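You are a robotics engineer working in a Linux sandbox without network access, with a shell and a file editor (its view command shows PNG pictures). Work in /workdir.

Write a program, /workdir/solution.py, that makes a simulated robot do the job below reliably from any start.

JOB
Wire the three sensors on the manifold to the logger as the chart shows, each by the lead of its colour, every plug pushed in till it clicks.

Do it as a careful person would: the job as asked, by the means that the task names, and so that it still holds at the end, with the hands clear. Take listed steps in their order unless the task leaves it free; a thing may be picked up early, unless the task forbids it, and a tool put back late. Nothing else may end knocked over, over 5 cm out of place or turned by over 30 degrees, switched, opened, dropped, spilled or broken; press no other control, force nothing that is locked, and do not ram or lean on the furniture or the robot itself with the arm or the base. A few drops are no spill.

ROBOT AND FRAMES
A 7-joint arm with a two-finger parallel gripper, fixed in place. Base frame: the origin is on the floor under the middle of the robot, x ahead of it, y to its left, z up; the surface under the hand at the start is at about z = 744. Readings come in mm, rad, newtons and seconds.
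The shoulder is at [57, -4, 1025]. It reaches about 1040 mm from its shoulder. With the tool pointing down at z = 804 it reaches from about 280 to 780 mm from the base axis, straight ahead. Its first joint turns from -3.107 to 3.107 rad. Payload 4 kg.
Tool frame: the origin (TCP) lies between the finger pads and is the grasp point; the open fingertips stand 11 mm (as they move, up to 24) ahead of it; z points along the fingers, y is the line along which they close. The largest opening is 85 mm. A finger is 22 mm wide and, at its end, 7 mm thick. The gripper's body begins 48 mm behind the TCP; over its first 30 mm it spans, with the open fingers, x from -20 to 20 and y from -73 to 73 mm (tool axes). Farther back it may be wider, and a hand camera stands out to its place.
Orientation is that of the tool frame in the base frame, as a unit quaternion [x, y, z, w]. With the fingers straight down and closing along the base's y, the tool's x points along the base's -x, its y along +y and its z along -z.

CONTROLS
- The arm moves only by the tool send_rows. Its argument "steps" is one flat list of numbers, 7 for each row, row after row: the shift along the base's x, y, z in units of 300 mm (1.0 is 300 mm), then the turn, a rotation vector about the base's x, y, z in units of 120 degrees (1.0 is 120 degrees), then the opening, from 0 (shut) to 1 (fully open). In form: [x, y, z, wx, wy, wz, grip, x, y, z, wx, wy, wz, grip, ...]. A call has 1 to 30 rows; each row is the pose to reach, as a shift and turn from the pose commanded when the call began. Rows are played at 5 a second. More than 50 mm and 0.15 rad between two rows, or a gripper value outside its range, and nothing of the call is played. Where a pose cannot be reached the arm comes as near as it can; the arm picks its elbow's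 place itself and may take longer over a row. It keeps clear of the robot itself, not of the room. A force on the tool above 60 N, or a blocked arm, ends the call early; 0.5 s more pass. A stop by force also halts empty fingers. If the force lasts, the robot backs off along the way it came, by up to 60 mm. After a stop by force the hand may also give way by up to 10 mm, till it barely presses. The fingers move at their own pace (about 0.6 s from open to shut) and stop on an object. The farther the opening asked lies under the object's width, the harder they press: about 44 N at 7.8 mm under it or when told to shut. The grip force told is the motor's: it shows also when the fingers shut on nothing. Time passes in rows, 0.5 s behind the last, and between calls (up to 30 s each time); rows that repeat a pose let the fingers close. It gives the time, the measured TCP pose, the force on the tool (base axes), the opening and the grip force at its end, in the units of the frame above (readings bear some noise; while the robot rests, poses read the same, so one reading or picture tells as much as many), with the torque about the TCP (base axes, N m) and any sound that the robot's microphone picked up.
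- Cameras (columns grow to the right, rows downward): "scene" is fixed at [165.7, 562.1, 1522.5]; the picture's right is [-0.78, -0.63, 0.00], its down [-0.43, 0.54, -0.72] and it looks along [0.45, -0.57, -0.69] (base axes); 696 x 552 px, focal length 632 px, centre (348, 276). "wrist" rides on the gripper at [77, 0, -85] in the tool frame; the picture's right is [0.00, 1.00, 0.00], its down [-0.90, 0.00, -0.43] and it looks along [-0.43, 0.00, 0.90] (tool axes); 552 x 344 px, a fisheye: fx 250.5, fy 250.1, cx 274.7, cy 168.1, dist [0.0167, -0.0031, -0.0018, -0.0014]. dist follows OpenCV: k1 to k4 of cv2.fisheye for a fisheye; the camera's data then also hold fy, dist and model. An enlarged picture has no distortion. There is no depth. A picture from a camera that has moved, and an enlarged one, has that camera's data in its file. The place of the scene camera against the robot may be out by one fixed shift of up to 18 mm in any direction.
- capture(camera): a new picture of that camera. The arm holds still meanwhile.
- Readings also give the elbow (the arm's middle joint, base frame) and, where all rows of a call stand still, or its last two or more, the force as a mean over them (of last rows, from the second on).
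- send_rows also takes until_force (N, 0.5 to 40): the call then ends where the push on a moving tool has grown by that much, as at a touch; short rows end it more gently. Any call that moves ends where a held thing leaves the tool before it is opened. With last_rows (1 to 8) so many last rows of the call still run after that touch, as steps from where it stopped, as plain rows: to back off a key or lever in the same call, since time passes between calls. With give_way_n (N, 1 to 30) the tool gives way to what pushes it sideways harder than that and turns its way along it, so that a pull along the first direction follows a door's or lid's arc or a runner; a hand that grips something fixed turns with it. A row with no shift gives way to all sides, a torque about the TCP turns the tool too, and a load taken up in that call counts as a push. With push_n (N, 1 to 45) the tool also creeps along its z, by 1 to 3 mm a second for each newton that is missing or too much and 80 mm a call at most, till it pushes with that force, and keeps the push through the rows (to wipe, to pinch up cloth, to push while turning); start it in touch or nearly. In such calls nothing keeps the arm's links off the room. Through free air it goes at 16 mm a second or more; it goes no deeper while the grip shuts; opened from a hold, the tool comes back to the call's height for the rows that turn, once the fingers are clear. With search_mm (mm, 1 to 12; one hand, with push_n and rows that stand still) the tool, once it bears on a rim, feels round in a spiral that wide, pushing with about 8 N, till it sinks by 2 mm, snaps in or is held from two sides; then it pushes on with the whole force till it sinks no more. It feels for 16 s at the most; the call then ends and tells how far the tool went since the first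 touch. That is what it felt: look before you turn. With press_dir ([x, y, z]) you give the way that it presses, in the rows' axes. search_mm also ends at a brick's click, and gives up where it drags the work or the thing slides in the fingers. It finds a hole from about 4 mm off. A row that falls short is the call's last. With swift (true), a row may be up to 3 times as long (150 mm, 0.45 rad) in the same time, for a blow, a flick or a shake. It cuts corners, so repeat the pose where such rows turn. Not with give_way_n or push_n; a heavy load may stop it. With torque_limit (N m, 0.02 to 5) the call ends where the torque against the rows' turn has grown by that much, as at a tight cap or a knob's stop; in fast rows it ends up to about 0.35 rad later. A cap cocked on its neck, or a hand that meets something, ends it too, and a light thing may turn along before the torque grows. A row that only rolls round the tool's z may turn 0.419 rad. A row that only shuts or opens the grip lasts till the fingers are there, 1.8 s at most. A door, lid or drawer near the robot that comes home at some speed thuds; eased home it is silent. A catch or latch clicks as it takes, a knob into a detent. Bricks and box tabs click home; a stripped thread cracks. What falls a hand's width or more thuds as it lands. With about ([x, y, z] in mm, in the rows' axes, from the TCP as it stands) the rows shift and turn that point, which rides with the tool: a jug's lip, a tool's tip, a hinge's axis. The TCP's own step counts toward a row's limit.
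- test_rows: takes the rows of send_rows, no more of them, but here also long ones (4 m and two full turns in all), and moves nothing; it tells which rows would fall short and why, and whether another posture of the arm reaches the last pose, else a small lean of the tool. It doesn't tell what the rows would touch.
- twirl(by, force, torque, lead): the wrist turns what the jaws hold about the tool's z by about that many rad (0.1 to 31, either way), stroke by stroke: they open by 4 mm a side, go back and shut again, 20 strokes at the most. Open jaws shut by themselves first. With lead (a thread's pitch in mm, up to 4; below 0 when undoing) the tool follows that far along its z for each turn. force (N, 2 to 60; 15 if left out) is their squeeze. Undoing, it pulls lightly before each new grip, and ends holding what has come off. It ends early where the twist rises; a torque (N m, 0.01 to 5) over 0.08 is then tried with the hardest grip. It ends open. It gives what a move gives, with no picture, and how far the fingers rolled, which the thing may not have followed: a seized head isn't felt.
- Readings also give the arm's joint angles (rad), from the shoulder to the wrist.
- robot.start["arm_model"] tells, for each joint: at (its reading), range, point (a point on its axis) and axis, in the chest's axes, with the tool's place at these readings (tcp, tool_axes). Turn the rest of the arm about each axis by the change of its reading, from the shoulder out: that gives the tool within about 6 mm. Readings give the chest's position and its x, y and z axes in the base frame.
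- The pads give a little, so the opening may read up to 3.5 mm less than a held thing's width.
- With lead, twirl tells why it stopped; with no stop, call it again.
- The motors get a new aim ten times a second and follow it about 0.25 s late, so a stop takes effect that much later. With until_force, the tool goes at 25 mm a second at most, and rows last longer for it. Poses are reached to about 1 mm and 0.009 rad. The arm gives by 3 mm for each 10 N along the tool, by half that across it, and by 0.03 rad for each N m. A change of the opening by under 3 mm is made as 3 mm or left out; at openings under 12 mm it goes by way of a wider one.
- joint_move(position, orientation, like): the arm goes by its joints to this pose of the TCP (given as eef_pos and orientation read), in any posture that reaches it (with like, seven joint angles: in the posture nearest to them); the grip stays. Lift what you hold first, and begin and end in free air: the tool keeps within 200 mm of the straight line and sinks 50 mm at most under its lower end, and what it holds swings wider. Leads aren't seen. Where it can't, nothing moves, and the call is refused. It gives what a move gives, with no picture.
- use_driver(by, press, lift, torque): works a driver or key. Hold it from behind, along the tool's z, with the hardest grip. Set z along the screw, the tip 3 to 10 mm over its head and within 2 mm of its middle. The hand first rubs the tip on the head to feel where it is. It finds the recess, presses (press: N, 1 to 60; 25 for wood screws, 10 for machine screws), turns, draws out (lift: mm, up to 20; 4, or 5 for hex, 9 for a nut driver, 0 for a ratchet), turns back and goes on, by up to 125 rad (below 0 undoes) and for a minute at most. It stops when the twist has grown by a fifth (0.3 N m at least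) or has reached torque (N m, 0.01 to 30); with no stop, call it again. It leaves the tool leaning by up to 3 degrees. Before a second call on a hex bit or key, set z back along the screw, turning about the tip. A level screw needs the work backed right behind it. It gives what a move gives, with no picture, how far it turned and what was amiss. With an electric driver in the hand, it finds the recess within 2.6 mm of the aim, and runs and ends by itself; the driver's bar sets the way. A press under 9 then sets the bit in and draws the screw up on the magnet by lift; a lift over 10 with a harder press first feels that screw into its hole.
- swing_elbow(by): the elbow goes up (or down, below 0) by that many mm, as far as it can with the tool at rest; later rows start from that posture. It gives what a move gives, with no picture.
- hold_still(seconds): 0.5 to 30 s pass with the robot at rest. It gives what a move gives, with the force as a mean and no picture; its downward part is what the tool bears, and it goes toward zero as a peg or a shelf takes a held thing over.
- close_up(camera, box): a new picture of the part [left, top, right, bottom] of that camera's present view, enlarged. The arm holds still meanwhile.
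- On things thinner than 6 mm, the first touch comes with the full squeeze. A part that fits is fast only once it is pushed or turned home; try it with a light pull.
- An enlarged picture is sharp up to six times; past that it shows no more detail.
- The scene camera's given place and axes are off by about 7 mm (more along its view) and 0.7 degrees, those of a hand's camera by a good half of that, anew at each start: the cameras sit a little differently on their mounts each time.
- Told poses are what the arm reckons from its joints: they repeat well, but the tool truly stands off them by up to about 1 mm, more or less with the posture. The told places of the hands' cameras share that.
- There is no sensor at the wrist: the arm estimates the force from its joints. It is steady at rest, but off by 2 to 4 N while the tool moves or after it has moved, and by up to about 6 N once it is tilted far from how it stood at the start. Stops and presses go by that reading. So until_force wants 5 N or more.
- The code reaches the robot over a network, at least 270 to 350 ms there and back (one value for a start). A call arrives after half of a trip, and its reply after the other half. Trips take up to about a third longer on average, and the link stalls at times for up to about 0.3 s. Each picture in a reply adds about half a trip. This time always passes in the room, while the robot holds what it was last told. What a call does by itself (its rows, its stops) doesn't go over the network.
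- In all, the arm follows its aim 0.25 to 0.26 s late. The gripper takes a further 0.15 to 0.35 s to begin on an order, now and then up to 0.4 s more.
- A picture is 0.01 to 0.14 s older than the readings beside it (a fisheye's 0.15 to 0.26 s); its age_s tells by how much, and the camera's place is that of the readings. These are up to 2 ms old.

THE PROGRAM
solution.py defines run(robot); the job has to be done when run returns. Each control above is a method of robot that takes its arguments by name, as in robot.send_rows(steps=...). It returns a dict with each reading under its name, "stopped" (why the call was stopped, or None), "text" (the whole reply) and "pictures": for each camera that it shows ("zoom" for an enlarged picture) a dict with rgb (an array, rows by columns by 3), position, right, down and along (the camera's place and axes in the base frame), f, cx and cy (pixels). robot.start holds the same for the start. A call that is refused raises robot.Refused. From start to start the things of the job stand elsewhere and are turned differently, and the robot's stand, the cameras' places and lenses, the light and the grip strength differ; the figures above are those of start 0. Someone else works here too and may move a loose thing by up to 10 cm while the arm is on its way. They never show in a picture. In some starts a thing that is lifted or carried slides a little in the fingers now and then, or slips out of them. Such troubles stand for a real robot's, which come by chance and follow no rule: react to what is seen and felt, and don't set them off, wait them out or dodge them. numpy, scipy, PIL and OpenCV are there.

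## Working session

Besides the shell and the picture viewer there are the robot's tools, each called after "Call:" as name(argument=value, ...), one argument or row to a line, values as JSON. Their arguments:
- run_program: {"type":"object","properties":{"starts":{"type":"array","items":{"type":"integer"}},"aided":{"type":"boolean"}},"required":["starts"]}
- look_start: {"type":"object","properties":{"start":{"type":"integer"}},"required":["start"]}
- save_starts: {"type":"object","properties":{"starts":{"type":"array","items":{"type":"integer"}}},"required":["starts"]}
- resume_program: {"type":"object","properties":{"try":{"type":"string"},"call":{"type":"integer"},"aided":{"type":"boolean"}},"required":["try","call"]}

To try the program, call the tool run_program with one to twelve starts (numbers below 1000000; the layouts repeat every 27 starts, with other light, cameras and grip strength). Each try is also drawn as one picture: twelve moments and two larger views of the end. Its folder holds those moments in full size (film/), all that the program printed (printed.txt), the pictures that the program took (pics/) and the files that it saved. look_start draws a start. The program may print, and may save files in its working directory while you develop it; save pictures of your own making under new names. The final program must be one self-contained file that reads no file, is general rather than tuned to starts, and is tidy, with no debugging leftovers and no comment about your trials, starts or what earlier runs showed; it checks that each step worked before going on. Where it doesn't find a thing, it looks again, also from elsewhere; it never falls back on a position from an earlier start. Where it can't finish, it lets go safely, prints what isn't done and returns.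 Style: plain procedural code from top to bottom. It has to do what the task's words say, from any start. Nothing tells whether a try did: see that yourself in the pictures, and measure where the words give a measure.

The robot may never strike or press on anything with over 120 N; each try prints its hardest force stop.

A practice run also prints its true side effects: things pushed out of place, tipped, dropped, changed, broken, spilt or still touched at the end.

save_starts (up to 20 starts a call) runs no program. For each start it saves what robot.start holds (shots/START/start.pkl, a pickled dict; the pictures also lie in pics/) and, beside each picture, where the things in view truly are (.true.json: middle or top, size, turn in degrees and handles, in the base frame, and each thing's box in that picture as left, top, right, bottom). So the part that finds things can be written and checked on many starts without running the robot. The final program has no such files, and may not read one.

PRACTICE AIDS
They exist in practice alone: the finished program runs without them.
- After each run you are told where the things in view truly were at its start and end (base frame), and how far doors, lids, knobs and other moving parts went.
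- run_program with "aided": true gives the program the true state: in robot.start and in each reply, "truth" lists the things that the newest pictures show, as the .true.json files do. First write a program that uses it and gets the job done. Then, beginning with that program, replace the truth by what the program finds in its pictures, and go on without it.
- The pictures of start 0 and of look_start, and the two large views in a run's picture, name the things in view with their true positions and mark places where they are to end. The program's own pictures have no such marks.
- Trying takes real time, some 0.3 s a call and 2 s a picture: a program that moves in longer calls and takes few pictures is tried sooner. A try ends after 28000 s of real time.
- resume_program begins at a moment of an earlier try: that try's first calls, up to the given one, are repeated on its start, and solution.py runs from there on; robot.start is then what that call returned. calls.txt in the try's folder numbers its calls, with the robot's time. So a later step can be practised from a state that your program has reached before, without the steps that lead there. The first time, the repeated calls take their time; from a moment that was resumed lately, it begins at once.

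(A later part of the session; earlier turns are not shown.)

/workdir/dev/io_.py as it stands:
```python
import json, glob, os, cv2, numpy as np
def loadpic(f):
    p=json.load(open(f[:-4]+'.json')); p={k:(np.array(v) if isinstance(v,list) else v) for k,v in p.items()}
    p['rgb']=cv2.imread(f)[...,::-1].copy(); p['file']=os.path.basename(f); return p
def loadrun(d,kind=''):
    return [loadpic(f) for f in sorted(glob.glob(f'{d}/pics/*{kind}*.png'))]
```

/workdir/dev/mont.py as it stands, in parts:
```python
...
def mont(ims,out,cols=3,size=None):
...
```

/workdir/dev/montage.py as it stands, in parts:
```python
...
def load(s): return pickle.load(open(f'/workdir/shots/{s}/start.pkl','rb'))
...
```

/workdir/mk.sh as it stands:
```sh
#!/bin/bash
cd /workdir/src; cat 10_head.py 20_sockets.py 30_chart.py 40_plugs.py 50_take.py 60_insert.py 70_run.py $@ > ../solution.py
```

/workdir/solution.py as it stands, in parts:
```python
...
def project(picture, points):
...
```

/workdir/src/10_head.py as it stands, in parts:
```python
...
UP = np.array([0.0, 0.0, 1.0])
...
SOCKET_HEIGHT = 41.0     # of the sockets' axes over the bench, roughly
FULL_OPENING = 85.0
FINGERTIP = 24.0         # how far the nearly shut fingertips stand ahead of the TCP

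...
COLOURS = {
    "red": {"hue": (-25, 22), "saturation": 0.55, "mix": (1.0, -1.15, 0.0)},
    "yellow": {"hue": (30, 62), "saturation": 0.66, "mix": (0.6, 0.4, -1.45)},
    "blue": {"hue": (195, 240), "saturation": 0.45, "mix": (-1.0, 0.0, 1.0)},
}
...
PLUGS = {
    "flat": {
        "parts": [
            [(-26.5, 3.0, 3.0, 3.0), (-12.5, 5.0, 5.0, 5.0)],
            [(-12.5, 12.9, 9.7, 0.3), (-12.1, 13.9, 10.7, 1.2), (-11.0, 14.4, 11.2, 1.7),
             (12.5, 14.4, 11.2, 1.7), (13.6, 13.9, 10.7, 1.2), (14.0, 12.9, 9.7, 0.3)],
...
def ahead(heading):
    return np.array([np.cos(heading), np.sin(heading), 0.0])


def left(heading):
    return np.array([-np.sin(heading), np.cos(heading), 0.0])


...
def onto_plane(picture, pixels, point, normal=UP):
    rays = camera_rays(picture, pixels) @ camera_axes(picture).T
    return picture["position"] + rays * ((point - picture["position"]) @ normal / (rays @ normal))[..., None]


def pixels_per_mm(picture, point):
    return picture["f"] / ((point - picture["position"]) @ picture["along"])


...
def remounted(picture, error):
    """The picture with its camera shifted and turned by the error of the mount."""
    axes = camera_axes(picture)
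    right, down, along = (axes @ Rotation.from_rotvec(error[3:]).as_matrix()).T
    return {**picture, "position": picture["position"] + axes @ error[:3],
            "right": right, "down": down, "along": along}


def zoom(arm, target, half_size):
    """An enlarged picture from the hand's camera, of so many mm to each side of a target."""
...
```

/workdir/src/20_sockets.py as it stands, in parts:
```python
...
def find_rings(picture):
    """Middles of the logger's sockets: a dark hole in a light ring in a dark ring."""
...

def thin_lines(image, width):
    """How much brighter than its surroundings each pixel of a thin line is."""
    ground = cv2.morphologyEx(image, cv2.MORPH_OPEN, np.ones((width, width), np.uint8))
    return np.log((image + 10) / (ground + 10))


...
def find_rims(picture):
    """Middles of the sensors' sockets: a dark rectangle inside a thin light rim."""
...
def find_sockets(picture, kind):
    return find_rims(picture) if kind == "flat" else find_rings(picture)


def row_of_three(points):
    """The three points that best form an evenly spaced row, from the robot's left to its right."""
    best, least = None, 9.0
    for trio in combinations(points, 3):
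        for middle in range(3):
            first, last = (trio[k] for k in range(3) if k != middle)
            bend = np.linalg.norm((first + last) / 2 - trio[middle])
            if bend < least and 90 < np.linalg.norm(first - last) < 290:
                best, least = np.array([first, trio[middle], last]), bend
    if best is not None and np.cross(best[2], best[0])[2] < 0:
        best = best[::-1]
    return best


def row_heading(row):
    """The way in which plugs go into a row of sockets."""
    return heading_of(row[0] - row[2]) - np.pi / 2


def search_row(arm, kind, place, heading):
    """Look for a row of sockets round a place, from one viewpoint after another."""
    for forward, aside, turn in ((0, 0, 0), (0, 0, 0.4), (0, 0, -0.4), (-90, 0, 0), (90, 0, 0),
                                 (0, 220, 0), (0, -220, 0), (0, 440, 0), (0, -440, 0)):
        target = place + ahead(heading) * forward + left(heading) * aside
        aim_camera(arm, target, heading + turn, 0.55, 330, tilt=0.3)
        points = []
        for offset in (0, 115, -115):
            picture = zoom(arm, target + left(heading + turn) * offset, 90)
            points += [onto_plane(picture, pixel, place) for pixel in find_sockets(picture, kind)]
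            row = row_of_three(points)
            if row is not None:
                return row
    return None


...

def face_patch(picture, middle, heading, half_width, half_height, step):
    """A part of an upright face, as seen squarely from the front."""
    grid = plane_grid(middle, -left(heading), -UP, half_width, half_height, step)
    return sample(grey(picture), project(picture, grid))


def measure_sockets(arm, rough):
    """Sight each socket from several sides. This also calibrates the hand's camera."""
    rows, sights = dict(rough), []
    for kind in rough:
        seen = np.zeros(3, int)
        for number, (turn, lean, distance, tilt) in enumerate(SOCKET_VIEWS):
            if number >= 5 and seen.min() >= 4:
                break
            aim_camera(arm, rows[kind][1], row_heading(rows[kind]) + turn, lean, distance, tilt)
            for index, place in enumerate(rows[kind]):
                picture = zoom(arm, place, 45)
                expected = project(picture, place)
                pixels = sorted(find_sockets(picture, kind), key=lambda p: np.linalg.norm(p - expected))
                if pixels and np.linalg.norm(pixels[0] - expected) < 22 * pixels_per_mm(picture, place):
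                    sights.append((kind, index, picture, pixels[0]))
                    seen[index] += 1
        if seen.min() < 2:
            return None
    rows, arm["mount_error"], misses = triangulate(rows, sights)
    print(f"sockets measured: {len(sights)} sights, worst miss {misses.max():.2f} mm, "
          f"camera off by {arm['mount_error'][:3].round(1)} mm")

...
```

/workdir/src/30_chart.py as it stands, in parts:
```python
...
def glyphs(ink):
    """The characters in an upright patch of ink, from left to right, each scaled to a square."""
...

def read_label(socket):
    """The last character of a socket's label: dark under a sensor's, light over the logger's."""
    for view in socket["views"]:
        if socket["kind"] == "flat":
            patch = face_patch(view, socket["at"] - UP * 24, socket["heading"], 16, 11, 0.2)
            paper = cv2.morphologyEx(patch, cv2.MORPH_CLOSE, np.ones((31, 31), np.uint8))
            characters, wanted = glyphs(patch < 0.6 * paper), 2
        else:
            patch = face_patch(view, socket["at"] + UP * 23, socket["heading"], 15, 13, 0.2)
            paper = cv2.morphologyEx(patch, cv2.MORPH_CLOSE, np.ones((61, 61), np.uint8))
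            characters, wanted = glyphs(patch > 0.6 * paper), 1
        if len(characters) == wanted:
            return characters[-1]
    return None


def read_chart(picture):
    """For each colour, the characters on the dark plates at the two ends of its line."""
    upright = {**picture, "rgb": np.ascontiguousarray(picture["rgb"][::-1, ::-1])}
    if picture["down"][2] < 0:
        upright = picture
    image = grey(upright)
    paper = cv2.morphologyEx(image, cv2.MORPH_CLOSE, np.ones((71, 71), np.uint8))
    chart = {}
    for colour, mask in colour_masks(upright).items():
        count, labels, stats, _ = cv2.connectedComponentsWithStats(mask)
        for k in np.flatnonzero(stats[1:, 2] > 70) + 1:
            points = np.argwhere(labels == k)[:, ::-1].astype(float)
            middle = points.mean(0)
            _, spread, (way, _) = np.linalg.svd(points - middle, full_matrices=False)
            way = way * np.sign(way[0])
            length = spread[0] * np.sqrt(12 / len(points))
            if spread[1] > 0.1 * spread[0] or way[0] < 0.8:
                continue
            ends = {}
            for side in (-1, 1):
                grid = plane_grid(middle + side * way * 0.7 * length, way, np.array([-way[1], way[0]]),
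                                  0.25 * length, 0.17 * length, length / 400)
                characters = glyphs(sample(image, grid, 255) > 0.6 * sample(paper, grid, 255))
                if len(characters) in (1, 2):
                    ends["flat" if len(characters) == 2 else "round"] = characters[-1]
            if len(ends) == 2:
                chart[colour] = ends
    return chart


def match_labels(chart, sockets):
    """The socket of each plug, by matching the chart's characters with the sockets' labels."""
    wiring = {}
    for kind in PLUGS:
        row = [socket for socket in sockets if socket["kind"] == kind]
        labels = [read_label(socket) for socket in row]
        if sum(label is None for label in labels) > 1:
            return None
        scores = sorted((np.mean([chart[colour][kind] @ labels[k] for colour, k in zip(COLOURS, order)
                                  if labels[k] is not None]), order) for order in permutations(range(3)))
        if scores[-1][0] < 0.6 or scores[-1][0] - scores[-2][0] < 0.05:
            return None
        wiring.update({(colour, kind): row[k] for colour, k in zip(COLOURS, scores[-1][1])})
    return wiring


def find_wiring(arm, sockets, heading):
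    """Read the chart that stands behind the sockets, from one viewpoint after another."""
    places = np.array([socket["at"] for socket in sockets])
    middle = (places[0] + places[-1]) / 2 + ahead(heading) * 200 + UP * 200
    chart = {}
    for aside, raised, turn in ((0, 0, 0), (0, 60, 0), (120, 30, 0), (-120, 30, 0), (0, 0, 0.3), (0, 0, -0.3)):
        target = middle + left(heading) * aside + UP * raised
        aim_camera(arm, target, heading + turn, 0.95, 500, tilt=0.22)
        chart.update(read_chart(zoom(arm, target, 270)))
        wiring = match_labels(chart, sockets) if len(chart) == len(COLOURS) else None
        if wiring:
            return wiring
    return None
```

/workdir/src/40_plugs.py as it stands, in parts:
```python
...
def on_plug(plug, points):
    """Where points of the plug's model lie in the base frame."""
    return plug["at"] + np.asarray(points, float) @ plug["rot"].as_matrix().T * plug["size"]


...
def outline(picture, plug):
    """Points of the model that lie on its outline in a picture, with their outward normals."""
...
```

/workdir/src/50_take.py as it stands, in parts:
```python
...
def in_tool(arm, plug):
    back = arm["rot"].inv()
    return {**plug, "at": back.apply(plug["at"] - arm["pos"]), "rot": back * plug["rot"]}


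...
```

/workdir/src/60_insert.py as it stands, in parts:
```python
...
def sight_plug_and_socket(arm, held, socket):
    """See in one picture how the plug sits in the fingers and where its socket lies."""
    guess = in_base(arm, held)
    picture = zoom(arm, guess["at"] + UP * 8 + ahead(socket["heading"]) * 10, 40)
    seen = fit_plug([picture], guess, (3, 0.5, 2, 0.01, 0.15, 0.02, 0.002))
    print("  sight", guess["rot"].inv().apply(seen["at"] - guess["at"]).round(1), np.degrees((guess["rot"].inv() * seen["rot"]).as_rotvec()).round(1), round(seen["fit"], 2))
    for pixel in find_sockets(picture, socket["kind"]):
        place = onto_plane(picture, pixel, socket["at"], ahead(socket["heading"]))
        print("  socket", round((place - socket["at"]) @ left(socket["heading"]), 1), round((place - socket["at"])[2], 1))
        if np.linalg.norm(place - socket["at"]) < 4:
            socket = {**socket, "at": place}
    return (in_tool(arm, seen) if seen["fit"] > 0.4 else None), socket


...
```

Call:
resume_program(
  try="014_start18",
  call=104,
)

```text
start 18: the program ran to its end; ended at 260 s after 52 calls; force stops 0; side effects: rig red sensor is still touched; picture: runs/016_start18/film.png
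truly, at the start (base frame, mm): red calibration lead middle [463.0, 79.0, 757.0]; red sensor plug middle [621.0, 346.0, 759.0], turned -96.0 degrees; red logger plug middle [506.0, -181.0, 756.0], turned -102.0 degrees; yellow calibration lead middle [357.0, 69.0, 751.0]; yellow sensor plug middle [444.0, 280.0, 759.0], turned -82.0 degrees; yellow logger plug middle [483.0, -108.0, 756.0], turned -82.0 degrees; blue calibration lead middle [367.0, -33.0, 750.0]; blue sensor plug middle [474.0, 44.0, 759.0], turned -108.0 degrees; blue logger plug middle [402.0, -163.0, 756.0], turned -113.0 degrees
truly, at the end (base frame, mm): red calibration lead middle [467.0, 82.0, 760.0]; red sensor plug middle [637.0, 330.0, 789.0], turned -100.0 degrees; red logger plug middle [506.0, -180.0, 756.0], turned -102.0 degrees; yellow calibration lead middle [357.0, 69.0, 751.0]; yellow sensor plug middle [444.0, 280.0, 759.0], turned -82.0 degrees; yellow logger plug middle [483.0, -108.0, 756.0], turned -82.0 degrees; blue calibration lead middle [367.0, -33.0, 750.0]; blue sensor plug middle [474.0, 44.0, 759.0], turned -108.0 degrees; blue logger plug middle [402.0, -163.0, 756.0], turned -113.0 degrees; connector shell middle [1029.0, 484.0, 762.0], turned -99.0 degrees
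lean 0.3 False [0.2, 1.14, -0.99, 1.23, -1.88, -1.19, -1.5]
[7 0 0] [0 0 0] F [-13  -3   2] M [ 0.3 -0.3  0. ] [0.3 0.1 0.2] [-5  8 -1] 
[14  0  0] [0 0 0] F [-25  -8   6] M [ 0.2 -0.2 -0.1] [0.5 0.4 0.4] [-7 14 -1] 
[21  0  0] [0 0 0] F [-33 -13  10] M [ 0.2 -0.1 -0.1] [1.  0.5 0.3] [-11  27   5] 
[28  0  0] [0 0 0] F [-33 -14  11] M [0.1 0.1 0. ] [ 1.6  0.5 -0.3] [-6 46  0] 
lean 0.3 True [0.21, 1.13, -0.98, 1.24, -1.89, -1.18, -1.5]
[7 0 0] [ 0 -2 -2] F [-11  -2   1] M [ 0.1 -0.1 -0.1] [0.1 0.1 0.1] [-2  4 -2] 
[14 -1  1] [  5 -14   1] F [-21  -4   3] M [-0.2  0.2 -0.4] [0.3 0.1 0.2] [-1 10  2] 
[21 -3  2] [  9 -36   1] F [-28  -3   4] M [-0.2  0.5 -0.3] [0.5 0.2 0.3] [-1  8  4] 
[28 -5  4] [  7 -50  -6] F [-29  -3   4] M [-0.3  0.5  0.1] [ 0.8 -0.1  0.3] [5 9 1] 
lean 0.6 False [0.33, 1.05, -0.79, 1.5, -1.59, -1.07, -1.95]
[7 0 0] [0 0 0] F [-10  -2   0] M [ 0.2 -0.2  0.1] [0.1 0.  0.2] [-4  6 -3] 
[14  0  0] [0 0 0] F [-21  -7   3] M [ 0.2 -0.  -0.1] [0.4 0.2 0.5] [-5 14 -3] 
[21  0  0] [0 0 0] F [-33 -13   8] M [ 0.2  0.1 -0.1] [0.8 0.2 0.7] [-8 25 -2] 
[28  0  0] [0 0 0] F [-36 -12  11] M [0.  0.1 0. ] [1.2 0.2 0.7] [-8 35  1] 
lean 0.6 True [0.32, 1.05, -0.8, 1.51, -1.58, -1.06, -1.94]
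[7 0 0] [0 0 0] F [-11  -4   2] M [ 0.2 -0.2  0.2] [0.1 0.1 0.1] [0 4 0] 
[14 -2  0] [  3 -10  -1] F [-19  -3   2] M [0.2 0.1 0. ] [0.3 0.2 0.3] [-3  8  1] 
[21 -5  2] [  7 -24  -3] F [-29  -4   4] M [ 0.1  0.2 -0.1] [0.3 0.2 0.2] [-1  8  2] 
[28 -7  4] [  8 -37  -7] F [-35  -4   4] M [0.1 0.4 0. ] [0.5 0.1 0.3] [2 8 3]
```

```bash
cd /workdir && cat > dev/tq.py <<'E'
import numpy as np, pickle
from scipy.spatial.transform import Rotation as Rot
m=pickle.load(open('/workdir/shots/18/start.pkl','rb'))['arm_model']
def fk(q):
    R=np.eye(3); t=np.zeros(3); pts=[]; axs=[]
    for a,p,ax,qi in zip(m['at'],m['point'],m['axis'],q):
        p=np.array(p); ax=np.array(ax); Ri=Rot.from_rotvec(ax*(qi-a)).as_matrix(); pts.append(R@p+t); axs.append(R@ax)
        t=t+R@(p-Ri@p); R=R@Ri
    return R@np.array(m['tcp'])+t, R@np.array(m['tool_axes']).T, np.array(pts), np.array(axs)
A=Rot.from_euler('z',-0.183).as_matrix()
def tq(q,F,lab):
    tcp,R,p,a=fk(q); c=tcp+R[:,2]*19
    print(lab,np.round(F),(np.cross(c-p,F)*a).sum(1).round(-2)/1000, 'lean %.2f'%np.arccos(-R[2,2]))
if __name__=='__main__':
    q=[0.192, 1.239, -1.08, 0.974, -2.039, -1.347, -1.241]
    for F in ([-30.6,-2.1,3.6],[-36.2,-4.5,4.8],[-38.6,-7.4,6.5]): tq(q,F,'s1')
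    q=[0.433, 1.105, -0.255, 0.817, -2.894, -1.246, -0.815]
    for F in ([-25.8,-2.7,7.4],[-31.1,-4.5,8.5],[-34.2,-.8,8.2],[-38.5,3.7,7.6]): tq(q,F,'s2')
    q=[0.2, 1.14, -0.99, 1.23, -1.88, -1.19, -1.5]
    for F in ([-25,-8,6],[-33,-13,10],[-33,-14,11],[-28,-3,4],[-29,-3,4]): tq(q,A@F,'a')
    q=[0.33, 1.05, -0.79, 1.5, -1.59, -1.07, -1.95]
    for F in ([-33,-13,8],[-36,-12,11],[-35,-4,4]): tq(q,A@F,'b')
E
python dev/tq.py
```

```text
s1 [-31.  -2.   4.] [ 8.9  5.  -4.6 10.8 -8.  -5.6  0. ] lean 0.10
s1 [-36.  -4.   5.] [ 9.3  5.6 -4.8 12.6 -9.1 -7.2  0. ] lean 0.10
s1 [-39.  -7.   6.] [ 8.5  5.2 -4.3 13.2 -9.3 -8.3  0. ] lean 0.10
s2 [-26.  -3.   7.] [ 6.9  0.9 -5.5  8.5 -4.  -7.4  0. ] lean 0.01
s2 [-31.  -4.   8.] [ 7.6  1.5 -6.  10.6 -4.6 -9.1  0. ] lean 0.01
s2 [-34.  -1.   8.] [10.8  2.  -8.4 11.3 -6.1 -9.2  0. ] lean 0.01
s2 [-38.   4.   8.] [ 14.8   2.9 -11.5  12.5  -8.   -9.5   0. ] lean 0.01
a [-26.  -3.   6.] [ 6.6  2.3 -4.5  9.  -6.5 -3.2  0. ] lean 0.31
a [-35.  -7.  10.] [ 7.5  1.9 -5.3 11.7 -8.3 -5.   0. ] lean 0.31
a [-35.  -8.  11.] [ 7.   1.3 -5.1 11.5 -8.2 -5.4  0. ] lean 0.31
a [-28.   2.   4.] [10.4  3.7 -6.9 10.  -7.7 -1.7  0. ] lean 0.31
a [-29.   2.   4.] [10.9  3.9 -7.2 10.4 -7.9 -1.7  0. ] lean 0.31
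b [-35.  -7.   8.] [ 7.7  3.  -6.  12.1 -7.4 -1.3  0. ] lean 0.60
b [-38.  -5.  11.] [ 9.5  1.5 -7.8 12.2 -7.5 -0.9  0. ] lean 0.60
b [-35.   2.   4.] [ 13.1   5.  -10.   12.2  -7.6   1.9   0. ] lean 0.60
```

```bash
cd /workdir
./mk.sh && cat > dev/fits.py <<'E'
import sys,pickle; sys.path.insert(0,'/workdir'); sys.path.insert(0,'/workdir/dev')
from solution import *
from io_ import *; from mont import mont
def load_fits(d):
    pics={int(p['rgb'].sum()):p for p in loadrun(d,'zoom')}
    F=pickle.load(open(d+'/fits.pkl','rb'))
    for f in F:
        f['pictures']=[{**p,'rgb':pics[s]['rgb'],'file':pics[s]['file']} for p,s in zip(f['pictures'],f['sums'])]
    return F
def draw(p,plug,im=None):
    im=p['rgb'][...,::-1].copy() if im is None else im
    pts,_=outline(p,plug)
    for u,v in project(p,on_plug(plug,pts)): cv2.circle(im,(int(round(u)),int(round(v))),1,(0,255,0),-1)
    return im
E
cat > dev/t7.py <<'E'
from fits import *
ims=[]
for d in ('014_start12','014_start18'):
    F=[f for f in load_fits('/workdir/runs/'+d) if f['who']=='sight_plug_and_socket']
    for f in [f for f in F if f['out']['kind']=='flat'][:2]+[f for f in F if f['out']['kind']=='round'][:1]:
        p=f['pictures'][0]; im=draw(p,f['out'],(255*(p['rgb'][...,::-1]/255)**0.6).astype(np.uint8).copy())
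        for u,v in find_sockets(p,f['out']['kind']): cv2.drawMarker(im,(int(u),int(v)),(255,0,255),0,12)
        ims.append(im[::-1,::-1])
mont(ims,'/workdir/dev/o.png',3,480)
E
cd dev && python t7.py
```

```text
(no output)
```

View /workdir/dev/o.png

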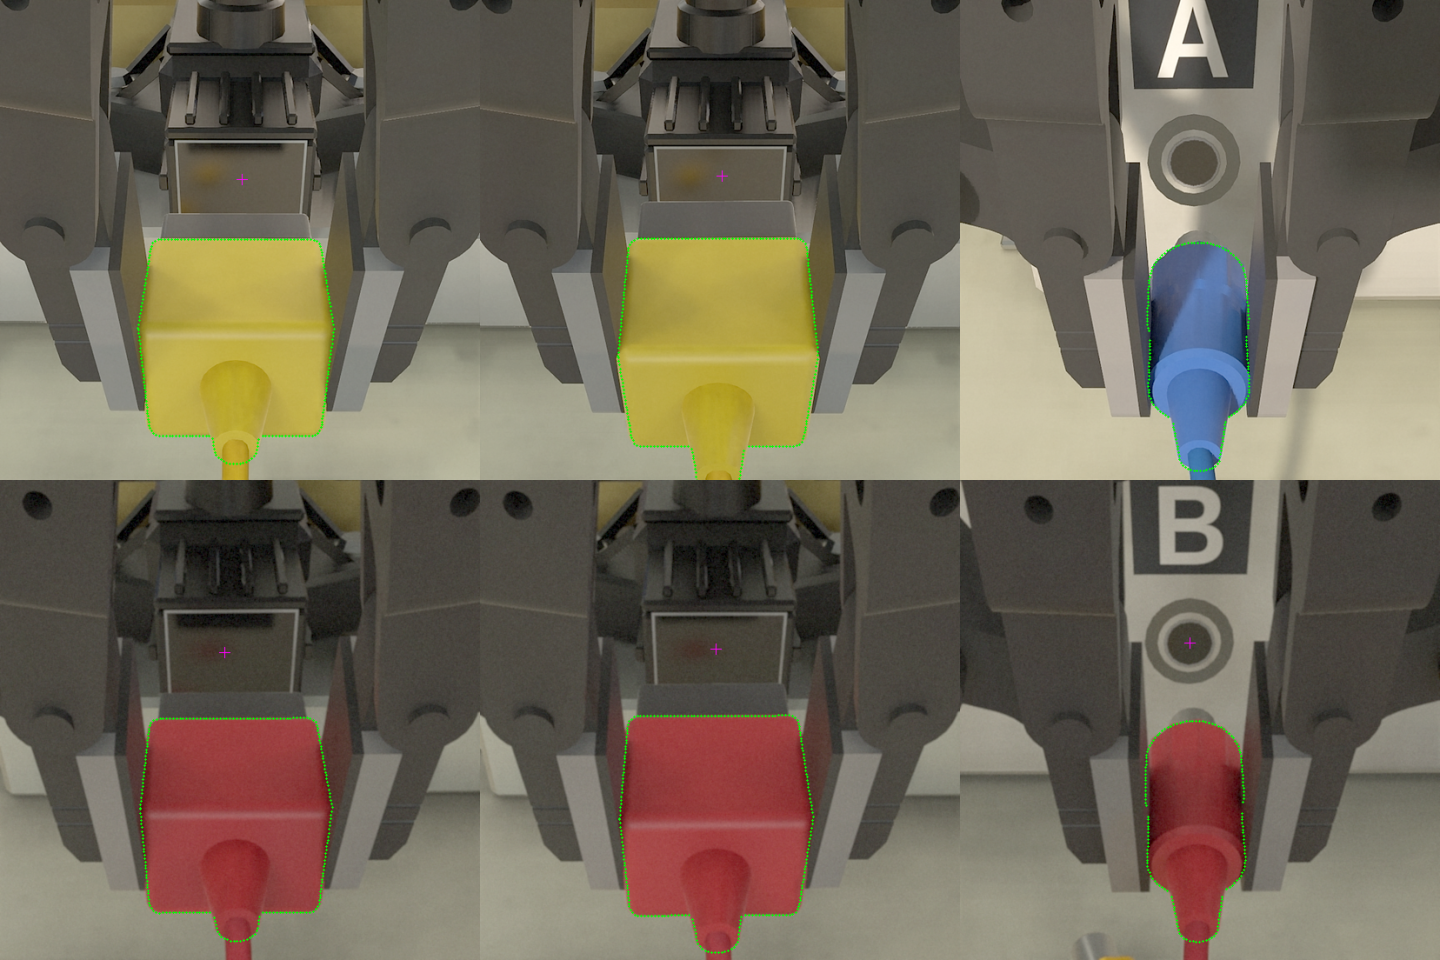

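```bash
cd /workdir && cat > dev/stats.py <<'E'
import sys,re,numpy as np
def vec(t): return [float(x) for x in re.search(r'\[([^]]*)\]',t)[1].split()]
rows=[]
for d in sys.argv[1:]:
    cur=None
    for l in open(d+'/out.txt'):
        t=l.strip()
        if l.startswith("('"): cur={'d':d.split('start')[1],'n':l[2],'k':re.match(r"\('(\w+)', '(\w+)'\)",l)[2],'s':(np.nan,np.nan)}; rows.append(cur)
        elif cur is None or 'end' in cur: continue
        elif t.startswith('both'): cur['sb']=float(t.split()[-2])
        elif t.startswith('held'): cur['sh']=float(t.split()[-2])
        elif t.startswith('shut'): cur['w']=float(t.split()[1])
        elif t.startswith('sight'): cur['si']=vec(t)
        elif t.startswith('socket '): cur['s']=tuple(map(float,t.split()[1:3]))
        elif t.startswith(('12 ','search')): cur['e']=vec(t); cur.setdefault('first',vec(t)[0])
        elif t.startswith('relaxed'): cur['end']=vec(t)
for k in ('flat','round'):
    for r in rows:
        if r['k']==k and 'end' in r:
            w=r['w']/(30 if k=='flat' else 18)
            print(f"{k[0]}{r['d']:>3}{r['n']} w{w:.3f} b{r['sb']/w:.3f} h{r['sh']/w:.3f} siz{r['si'][2]:+.1f} sock {r['s'][0]:+.1f} {r['s'][1]:+.1f} in {r['e'][1]+np.nan_to_num(r['s'][0]):+.1f} {r['e'][2]+np.nan_to_num(r['s'][1]):+.1f} d{r['first']:.0f}")
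E
python dev/stats.py runs/014_start{1,3,6,7,8,12,18} | paste - - | column -t -s$'\t'
```

```text
bash: column: command not found
```

```bash
cd /workdir && python dev/stats.py runs/014_start{1,3,6,7,8,12,18}
```

```text
f  1r w1.070 b1.024 h1.008 siz-0.4 sock +0.0 +1.5 in +0.4 -0.8 d8
f  1b w1.070 b1.024 h1.003 siz-0.1 sock -0.5 +0.9 in -0.2 -0.5 d5
f  1y w1.070 b1.021 h0.999 siz+0.6 sock +0.1 +1.4 in +0.5 +0.8 d7
f  3b w1.013 b1.027 h1.011 siz+0.2 sock +0.1 +0.8 in +0.3 +0.1 d8
f  3y w1.000 b1.041 h1.021 siz+0.0 sock +0.2 +1.0 in +0.5 +0.1 d4
f  3r w1.000 b1.038 h1.019 siz+0.4 sock -0.2 +1.2 in -0.2 +0.6 d6
f  6b w0.997 b1.038 h1.028 siz-0.1 sock +0.3 +0.8 in +0.1 -0.1 d7
f  6y w0.997 b1.035 h1.016 siz+0.1 sock +0.3 +1.4 in +0.1 +0.9 d5
f  6r w0.997 b1.042 h1.025 siz-1.0 sock -0.1 +1.3 in +0.1 +0.5 d3
f  7y w1.003 b1.029 h1.001 siz+0.3 sock +0.0 +0.5 in +0.3 +0.4 d7
f  7b w1.003 b1.030 h1.011 siz-0.2 sock -0.4 +0.8 in -0.2 -0.6 d7
f  7r w1.003 b1.025 h0.999 siz+0.2 sock +0.4 +1.2 in +0.6 +0.6 d6
f  8r w1.040 b1.032 h1.012 siz-0.5 sock +1.9 +4.7 in +1.8 +4.6 d2
f  8y w1.040 b1.032 h1.015 siz-0.3 sock -0.0 +1.2 in -0.2 -0.1 d7
f  8b w1.040 b1.042 h1.038 siz-0.6 sock -0.3 +0.9 in +0.3 +0.3 d4
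f 12y w1.043 b1.039 h1.035 siz+0.3 sock -0.4 +1.4 in +0.3 +0.8 d3
f 12b w1.053 b1.026 h1.008 siz+0.1 sock +0.3 +1.2 in +0.3 +0.2 d7
f 12r w1.053 b1.026 h1.005 siz+0.2 sock +nan +nan in +0.6 +0.2 d8
f 18r w1.040 b1.034 h1.018 siz-0.0 sock +0.8 +1.6 in -0.1 +0.2 d4
f 18y w1.040 b1.036 h1.027 siz+0.0 sock +0.1 -3.7 in +0.2 -2.6 d10
f 18b w1.063 b1.007 h0.993 siz-0.3 sock +0.1 +1.5 in -0.5 -0.4 d8
r  1b w1.006 b1.019 h1.019 siz-0.5 sock +0.3 +0.7 in +0.1 -0.2 d2
r  1r w0.978 b1.050 h1.043 siz-0.9 sock -0.1 +0.3 in +0.0 +0.9 d2
r  1y w1.006 b1.025 h1.001 siz-1.5 sock -0.0 +0.1 in -0.1 +1.1 d1
r  3r w0.972 b1.055 h1.051 siz-0.7 sock +0.1 +0.2 in +0.2 -0.5 d7
r  3b w0.972 b1.047 h1.039 siz-0.7 sock +0.0 +0.3 in -0.2 +0.3 d1
r  3y w0.972 b1.051 h1.051 siz-0.4 sock +0.2 +0.1 in -0.3 -0.8 d7
r  6b w1.022 b1.016 h1.017 siz-0.4 sock +0.0 +0.9 in -0.1 -0.8 d1
r  6r w0.983 b1.064 h1.052 siz-0.1 sock +0.2 +0.3 in -0.1 +1.0 d1
r  7b w0.983 b1.031 h1.032 siz-0.8 sock -0.1 -0.6 in +0.1 -0.7 d4
r  7y w1.000 b1.015 h1.011 siz-0.8 sock -0.6 -0.0 in -0.9 -0.1 d4
r  7r w1.000 b1.020 h1.008 siz-1.0 sock -0.3 -0.5 in +0.2 -0.4 d2
r  8y w1.028 b1.015 h1.022 siz-0.8 sock -0.1 +0.1 in +0.1 -0.9 d6
r  8r w1.028 b1.026 h1.018 siz-0.4 sock -0.1 +0.0 in +0.5 -0.4 d6
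r  8b w1.000 b1.051 h1.038 siz-0.5 sock +0.1 +0.1 in +0.0 +0.4 d5
r 12b w1.050 b1.038 h1.036 siz-1.6 sock +nan +nan in -0.2 -0.7 d9
r 12r w1.050 b1.039 h1.034 siz-1.4 sock +nan +nan in +0.0 -0.3 d9
r 12y w1.050 b1.028 h1.020 siz-1.7 sock +0.1 +0.7 in +0.2 +0.8 d7
r 18r w0.994 b1.037 h1.045 siz-0.5 sock -0.0 -0.3 in -0.2 -2.1 d8
r 18y w0.994 b1.041 h1.042 siz-1.1 sock -0.4 -0.5 in -0.6 -1.9 d7
r 18b w0.994 b1.028 h1.030 siz-0.1 sock +0.3 -0.3 in +0.0 -0.7 d6
```

```bash
cd /workdir && cat > dev/t8.py <<'E'
from fits import *
import glob
ims=[]; allm=[]
for d in sys.argv[1:]:
    cal=pickle.load(open(d+'/cal.pkl','rb')); P=[remounted(p,cal['mount']) for p in loadrun(d,'zoom')[:42]]
    out=[]
    for p in P[3:]:
        for s in cal['sockets']:
            u=project(p,s['at']); sc=pixels_per_mm(p,s['at'])
            if s['kind']=='flat' and sc>4.5 and np.abs(u-276).max()<110 and p['along'][2]>-0.9:
                f=find_sockets(p,'flat'); m=min([np.linalg.norm(x-u)/sc for x in f],default=9)
                out.append(round(float(m),1))
                if m>0.6:
                    im=(255*(p['rgb'][...,::-1]/255)**0.6).astype(np.uint8).copy()
                    for x in f: cv2.drawMarker(im,(int(x[0]),int(x[1])),(255,0,255),0,12)
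                    cv2.drawMarker(im,(int(u[0]),int(u[1])),(0,255,0),1,8)
                    ims.append(cv2.getRectSubPix(im,(280,280),tuple(map(float,u)))[::-1,::-1])
    print(d[-8:],out)
if ims: mont(ims[:10],'/workdir/dev/o.png',5)
E
cd dev && python t8.py ../runs/014_start*; ls ../runs/014_start20/pics/*.png | tail -7; cat ../runs/014_start20/out.txt | head -7
```

```text
4_start1 [0.1, 0.1, 0.1, 0.1, 0.1, 0.1, 0.2, 0.1, 0.2, 0.1, 0.1, 0.0]
_start12 [0.2, 0.5, 0.1, 0.2, 0.7, 0.0, 0.2, 0.3, 0.1, 0.1, 0.4, 0.2]
_start18 [0.2, 0.4, 0.2, 0.3, 0.2, 0.2, 0.2, 0.1, 0.1, 1.0, 0.2, 0.0]
_start20 [0.6, 0.3, 0.5, 0.1, 0.2, 0.1, 0.3, 0.1, 0.1, 0.7, 0.2, 0.3]
4_start3 [0.1, 0.0, 0.1, 0.3, 0.2, 0.1, 0.2, 0.2, 0.0, 0.4, 0.2, 0.1]
4_start6 [0.3, 0.1, 0.2, 0.1, 0.1, 0.3, 0.3, 0.3, 0.1, 0.2, 0.1]
4_start7 [0.5, 0.2, 0.1, 0.3, 0.3, 0.3, 0.2, 0.1, 0.2, 0.4, 0.2, 0.1]
4_start8 [0.1, 0.1, 0.3, 0.4, 0.1, 0.1, 0.4, 0.1, 0.2, 0.3, 0.1, 0.1]
../runs/014_start20/pics/061_zoom.png
../runs/014_start20/pics/064_zoom.png
../runs/014_start20/pics/067_zoom.png
../runs/014_start20/pics/071_zoom.png
../runs/014_start20/pics/073_zoom.png
../runs/014_start20/pics/077_zoom.png
../runs/014_start20/pics/080_zoom.png
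sockets measured: 30 sights, worst miss 0.66 mm, camera off by [ 4.3 -0.3  0.8] mm
round [567.6 277.8 785. ] 14.1 5
round [585.6 206.2 785.3] 14.1 5
round [603.6 134.4 785.3] 14.1 5
flat [469.8 664.5 785.6] 14.1 5
flat [497.4 555.3 785.4] 14.1 5
flat [524.8 445.8 785.5] 14.1 5
```

View /workdir/dev/o.png

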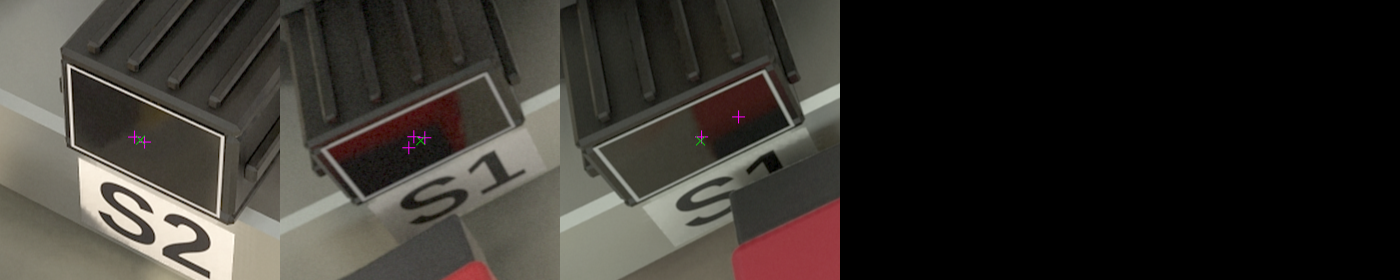

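```bash
cd /workdir/dev && cat > t9.py <<'E'
from fits import *
d=sys.argv[1]
cal=pickle.load(open(d+'/cal.pkl','rb')); P=[remounted(p,cal['mount']) for p in loadrun(d,'zoom')]
C=[p for p in P if p['position'][2]>1000 and p['along'][2]>-0.6][:6]
print([list(read_chart(p)) for p in C])
ims=[]
for s in cal['sockets']:
    s['views']=[p for p in P[3:42] if pixels_per_mm(p,s['at'])>4 and np.abs(project(p,s['at'])-276).max()<110 and p['along'][2]>-0.9][:5]
    print([read_label({**s,'views':[v]}) is not None for v in s['views']])
    for v in s['views']+s['views'][:5-len(s['views'])]:
        pa=face_patch(v,s['at']-UP*24,s['heading'],16,13,0.3) if s['kind']=='flat' else face_patch(v,s['at']+UP*23,s['heading'],16,13,0.3)
        ims.append(pa.astype(np.uint8))
mont(ims,'o1.png',5); a=cv2.imread('o1.png'); b=cv2.resize(C[0]['rgb'][::-1,::-1,::-1],(a.shape[0],a.shape[0])); cv2.imwrite('o.png',np.hstack([a,b]))
ch=read_chart(C[0])
for kind in PLUGS:
    L=[read_label(s) for s in cal['sockets'] if s['kind']==kind]
    print(np.array([[ch[c][kind]@l if l is not None else np.nan for l in L] for c in ch]).round(2).tolist())
E
python t9.py ../runs/014_start20
```

```text
[[], [], [], [], [], []]
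[True, True, True, True]
[True, True, True, True]
[True, True, True, True]
[True, True, True, True]
[True, True, True, True]
[True, True, True, False]
[]
[]
```

View /workdir/dev/o.png

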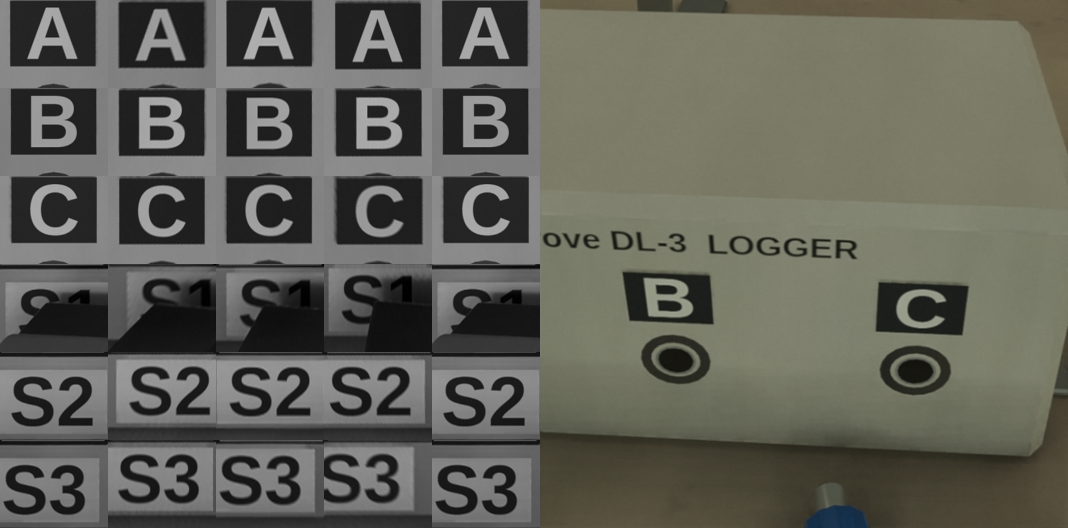

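```bash
cd /workdir && python - <<'E'
s=open('src/20_sockets.py').read()
a=s.index("def thin_lines"); b=s.index("def row_of_three")
fp=s[s.index("def face_patch"):s.index("def measure_sockets")]
s=s.replace(fp,'')
s=s[:a]+fp+'''def find_rims(picture, place, heading, reach, turns):
    """Middles of the sensors' sockets: thin light rectangles on an upright face round a place."""
    step, found = 0.25, []
    best = np.zeros((1, 1), np.float32)
    for turn in turns:
        patch = face_patch(picture, place, heading + turn, reach + 20, 0.7 * reach + 20, step)
        ground = cv2.morphologyEx(cv2.GaussianBlur(patch, (0, 0), 1), cv2.MORPH_OPEN, np.ones((11, 11), np.uint8))
        lines = np.clip(np.log((patch + 10) / (ground + 10)), 0, 0.35)
        best = np.zeros_like(lines)
        for size in np.arange(0.82, 1.28, 0.02):
            w, h = (int(round(side * size / step / 2)) for side in RIM)
            frame = cv2.rectangle(np.zeros((2 * h + 11, 2 * w + 11), np.float32), (5, 5), (2 * w + 5, 2 * h + 5), 1)
            score = cv2.matchTemplate(lines, cv2.GaussianBlur(frame, (0, 0), 1.5), cv2.TM_CCOEFF_NORMED)
            best = np.maximum(best, np.pad(score, ((h + 5,), (w + 5,))))
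        for v, u in np.argwhere((best > RIMT) & (best == cv2.dilate(best, np.ones((81, 81), np.uint8)))):
            across, down = (u - (best.shape[1] - 1) / 2) * step, (v - (best.shape[0] - 1) / 2) * step
            found.append((best[v, u], project(picture, place - left(heading + turn) * across - UP * down)))
    middles = []
    for _, middle in sorted(found, key=lambda entry: -entry[0]):
        if all(np.linalg.norm(middle - other) > 10 * pixels_per_mm(picture, place) for other in middles):
            middles.append(middle)
            SC.append(_)
    return middles


def find_sockets(picture, kind, place, heading, reach, turns=(0,)):
    return find_rims(picture, place, heading, reach, turns) if kind == "flat" else find_rings(picture)


'''.replace("    best = np.zeros((1, 1), np.float32)\n","")+s[b:]
s=s.replace("for pixel in find_sockets(picture, kind)]","for pixel in pixels]").replace('''            picture = zoom(arm, target + left(heading + turn) * offset, 90)
''','''            middle = target + left(heading + turn) * offset
            picture = zoom(arm, middle, 90)
            pixels = find_sockets(picture, kind, middle, heading + turn, 90, (-0.2, -0.1, 0, 0.1, 0.2))
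''')
s=s.replace('''                pixels = sorted(find_sockets(picture, kind), key=lambda p: np.linalg.norm(p - expected))
''','''                pixels = find_sockets(picture, kind, place, row_heading(rows[kind]), 22)
                pixels = [p for p in pixels if np.linalg.norm(p - expected) < 22 * pixels_per_mm(picture, place)]
''').replace("if pixels and np.linalg.norm(pixels[0] - expected) < 22 * pixels_per_mm(picture, place):","if pixels:")
open('src/20_sockets.py','w').write(s)
s=open('src/10_head.py').read()
s=s.replace("FULL_OPENING = 85.0\n","RIM = (28.3, 20.0)       # width and height of the light line round a sensor's socket\nRIMT=0.25; SC=[]\nFULL_OPENING = 85.0\n")
open('src/10_head.py','w').write(s)

s=open('src/30_chart.py').read()
a=s.index("def read_label"); b=s.index("def read_chart")
s=s[:a]+'''def read_label(socket):
    """The last character of a socket's label in each view that shows it whole: dark under a
    sensor's socket, light over the logger's."""
    found = []
    for view in socket["views"]:
        if socket["kind"] == "flat":
            middle = socket["at"] - UP * 22 - ahead(socket["heading"]) * 3
            patch = face_patch(view, middle, socket["heading"], 17, 12, 0.2)
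            paper = cv2.morphologyEx(patch, cv2.MORPH_CLOSE, np.ones((31, 31), np.uint8))
            characters, wanted = glyphs(patch < 0.6 * paper), 2
        else:
            patch = face_patch(view, socket["at"] + UP * 25, socket["heading"], 15, 14, 0.2)
            paper = cv2.morphologyEx(patch, cv2.MORPH_CLOSE, np.ones((61, 61), np.uint8))
            characters, wanted = glyphs(patch > 0.6 * paper), 1
        if len(characters) == wanted:
            found.append(characters[-1])
    return found


'''+s[b:]
a=s.index("def match_labels"); b=s.index("def find_wiring")
s=s[:a]+'''def match_labels(chart, sockets):
    """The socket of each plug, by matching the chart's characters with the sockets' labels.
    One label of a row may be hidden: its socket is then the one that is left."""
    wiring = {}
    for kind in PLUGS:
        row = [socket for socket in sockets if socket["kind"] == kind]
        likeness = np.array([[max((chart[colour][kind] @ glyph for glyph in label), default=0.0)
                              for colour in COLOURS] for label in map(read_label, row)])
        print(likeness.round(2).tolist())
        legible = likeness.max(1) > 0.65
        scores = sorted((sum(likeness[k, c] for c, k in enumerate(order) if legible[k]), order)
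                        for order in permutations(range(3)))
        if legible.sum() < 2 or scores[-1][0] - scores[-2][0] < 0.15:
            return None
        wiring.update({(colour, kind): row[k] for colour, k in zip(COLOURS, scores[-1][1])})
    return wiring


'''+s[b:]
open('src/30_chart.py','w').write(s)

s=open('src/60_insert.py').read()
a=s.index("    for pixel in find_sockets"); b=s.index("    return (in_tool(arm, seen)")
s=s[:a]+s[b:]
open('src/60_insert.py','w').write(s)
E
sed -i 's/print(likeness.round(2).tolist())/print((likeness * 100).astype(int).tolist())/' src/30_chart.py
./mk.sh; cat > dev/t8.py <<'E'
from fits import *
import solution,time
for d in sys.argv[1:]:
    cal=pickle.load(open(d+'/cal.pkl','rb')); P=[remounted(p,cal['mount']) for p in loadrun(d,'zoom')[:44]]
    out=[]; far=[]
    for s in cal['sockets']: s['views']=[]
    for p in P[3:]:
        if p['along'][2]<-0.9 or p['f']<600: continue
        for s in cal['sockets']:
            u=project(p,s['at']); sc=pixels_per_mm(p,s['at'])
            if sc>4.5 and np.abs(u-276).max()<130:
                s['views'].append(p)
                if s['kind']=='flat':
                    SC.clear(); f=find_rims(p,s['at']+[8,-3,5],s['heading']+0.02,22,(0,))
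                    out.append((np.linalg.norm(f[0]-u)/sc if f else 9,(SC+[0])[0],(SC+[0,0])[1]))
        s=cal['sockets'][4]; sc=pixels_per_mm(p,s['at'])
        if 2<sc<4.5 and np.abs(project(p,s['at'])-276).max()<200 and not far:
            SC.clear(); t=time.time(); f=find_rims(p,onto_plane(p,(276,276),s['at']),s['heading']+0.05,90,(-.2,-.1,0,.1,.2))
            far=[(round(float(min(np.linalg.norm(project(p,q['at'])-x) for q in cal['sockets'])/sc),1),round(float(c),2)) for x,c in zip(f,SC)]
    out=np.array(out); print(d[-8:],len(out),'miss rms %.2f max %.2f'%(np.sqrt((out[:,0]**2).mean()),out[:,0].max()),'score min %.2f second %.2f'%(out[:,1].min(),out[:,2].max()),far[:5])
    C=[p for p in P[3:] if p['along'][2]>-0.6 and p['f']<600]
    w=match_labels(read_chart(C[0]),cal['sockets'])
E
cd dev; python t8.py ../runs/014_start*
```

```text
4_start1 12 miss rms 0.20 max 0.39 score min 0.80 second 0.41 [(0.6, 0.79), (28.6, 0.43), (30.1, 0.42), (3.6, 0.41), (15.8, 0.38)]
[[97, 29, 5], [40, 97, 54], [14, 55, 98]]
[[-15, -23, 99], [99, 54, -18], [53, 99, -18]]
_start12 12 miss rms 0.26 max 0.58 score min 0.74 second 0.41 [(0.6, 0.7), (13.1, 0.41), (32.7, 0.38), (25.5, 0.36), (34.5, 0.36)]
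[[96, 31, 4], [43, 97, 57], [17, 57, 97]]
[[-11, -20, 98], [98, 56, -19], [54, 99, -17]]
_start18 12 miss rms 0.43 max 1.22 score min 0.61 second 0.41 [(0.3, 0.71), (1.3, 0.4), (14.9, 0.39), (28.7, 0.37), (29.1, 0.37)]
[[93, 38, 10], [39, 96, 53], [16, 55, 96]]
[[-11, -16, 99], [98, 48, -19], [53, 98, -21]]
_start20 12 miss rms 0.39 max 0.81 score min 0.74 second 0.43 [(0.5, 0.73), (0.4, 0.59), (14.1, 0.39), (65.4, 0.38), (30.3, 0.38)]
[[-1, -8, 19], [42, 98, 55], [15, 55, 98]]
[[-16, -20, 99], [98, 54, -17], [54, 99, -19]]
4_start3 12 miss rms 0.21 max 0.38 score min 0.78 second 0.41 [(0.2, 0.71), (93.5, 0.49), (12.9, 0.42), (101.0, 0.4), (95.3, 0.39)]
[[95, 31, 4], [37, 97, 54], [16, 49, 97]]
[[-15, -21, 99], [99, 55, -14], [53, 99, -17]]
4_start6 11 miss rms 0.25 max 0.35 score min 0.83 second 0.47 [(0.2, 0.76), (0.2, 0.76), (28.8, 0.41), (32.6, 0.4), (27.5, 0.38)]
[[96, 32, 8], [39, 96, 54], [17, 56, 98]]
[[-12, -21, 98], [98, 54, -19], [53, 99, -19]]
4_start7 12 miss rms 0.22 max 0.39 score min 0.73 second 0.43 [(0.7, 0.75), (0.6, 0.68), (14.7, 0.4), (28.1, 0.4), (39.3, 0.39)]
[[94, 33, 9], [35, 94, 53], [15, 52, 95]]
[[-8, -18, 99], [98, 49, -18], [52, 99, -19]]
4_start8 12 miss rms 0.26 max 0.47 score min 0.72 second 0.38 [(0.3, 0.66), (13.6, 0.38), (28.8, 0.37), (26.7, 0.36), (28.9, 0.35)]
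[[95, 32, 10], [41, 97, 54], [19, 54, 97]]
[[-12, -20, 98], [98, 50, -18], [52, 99, -18]]
```

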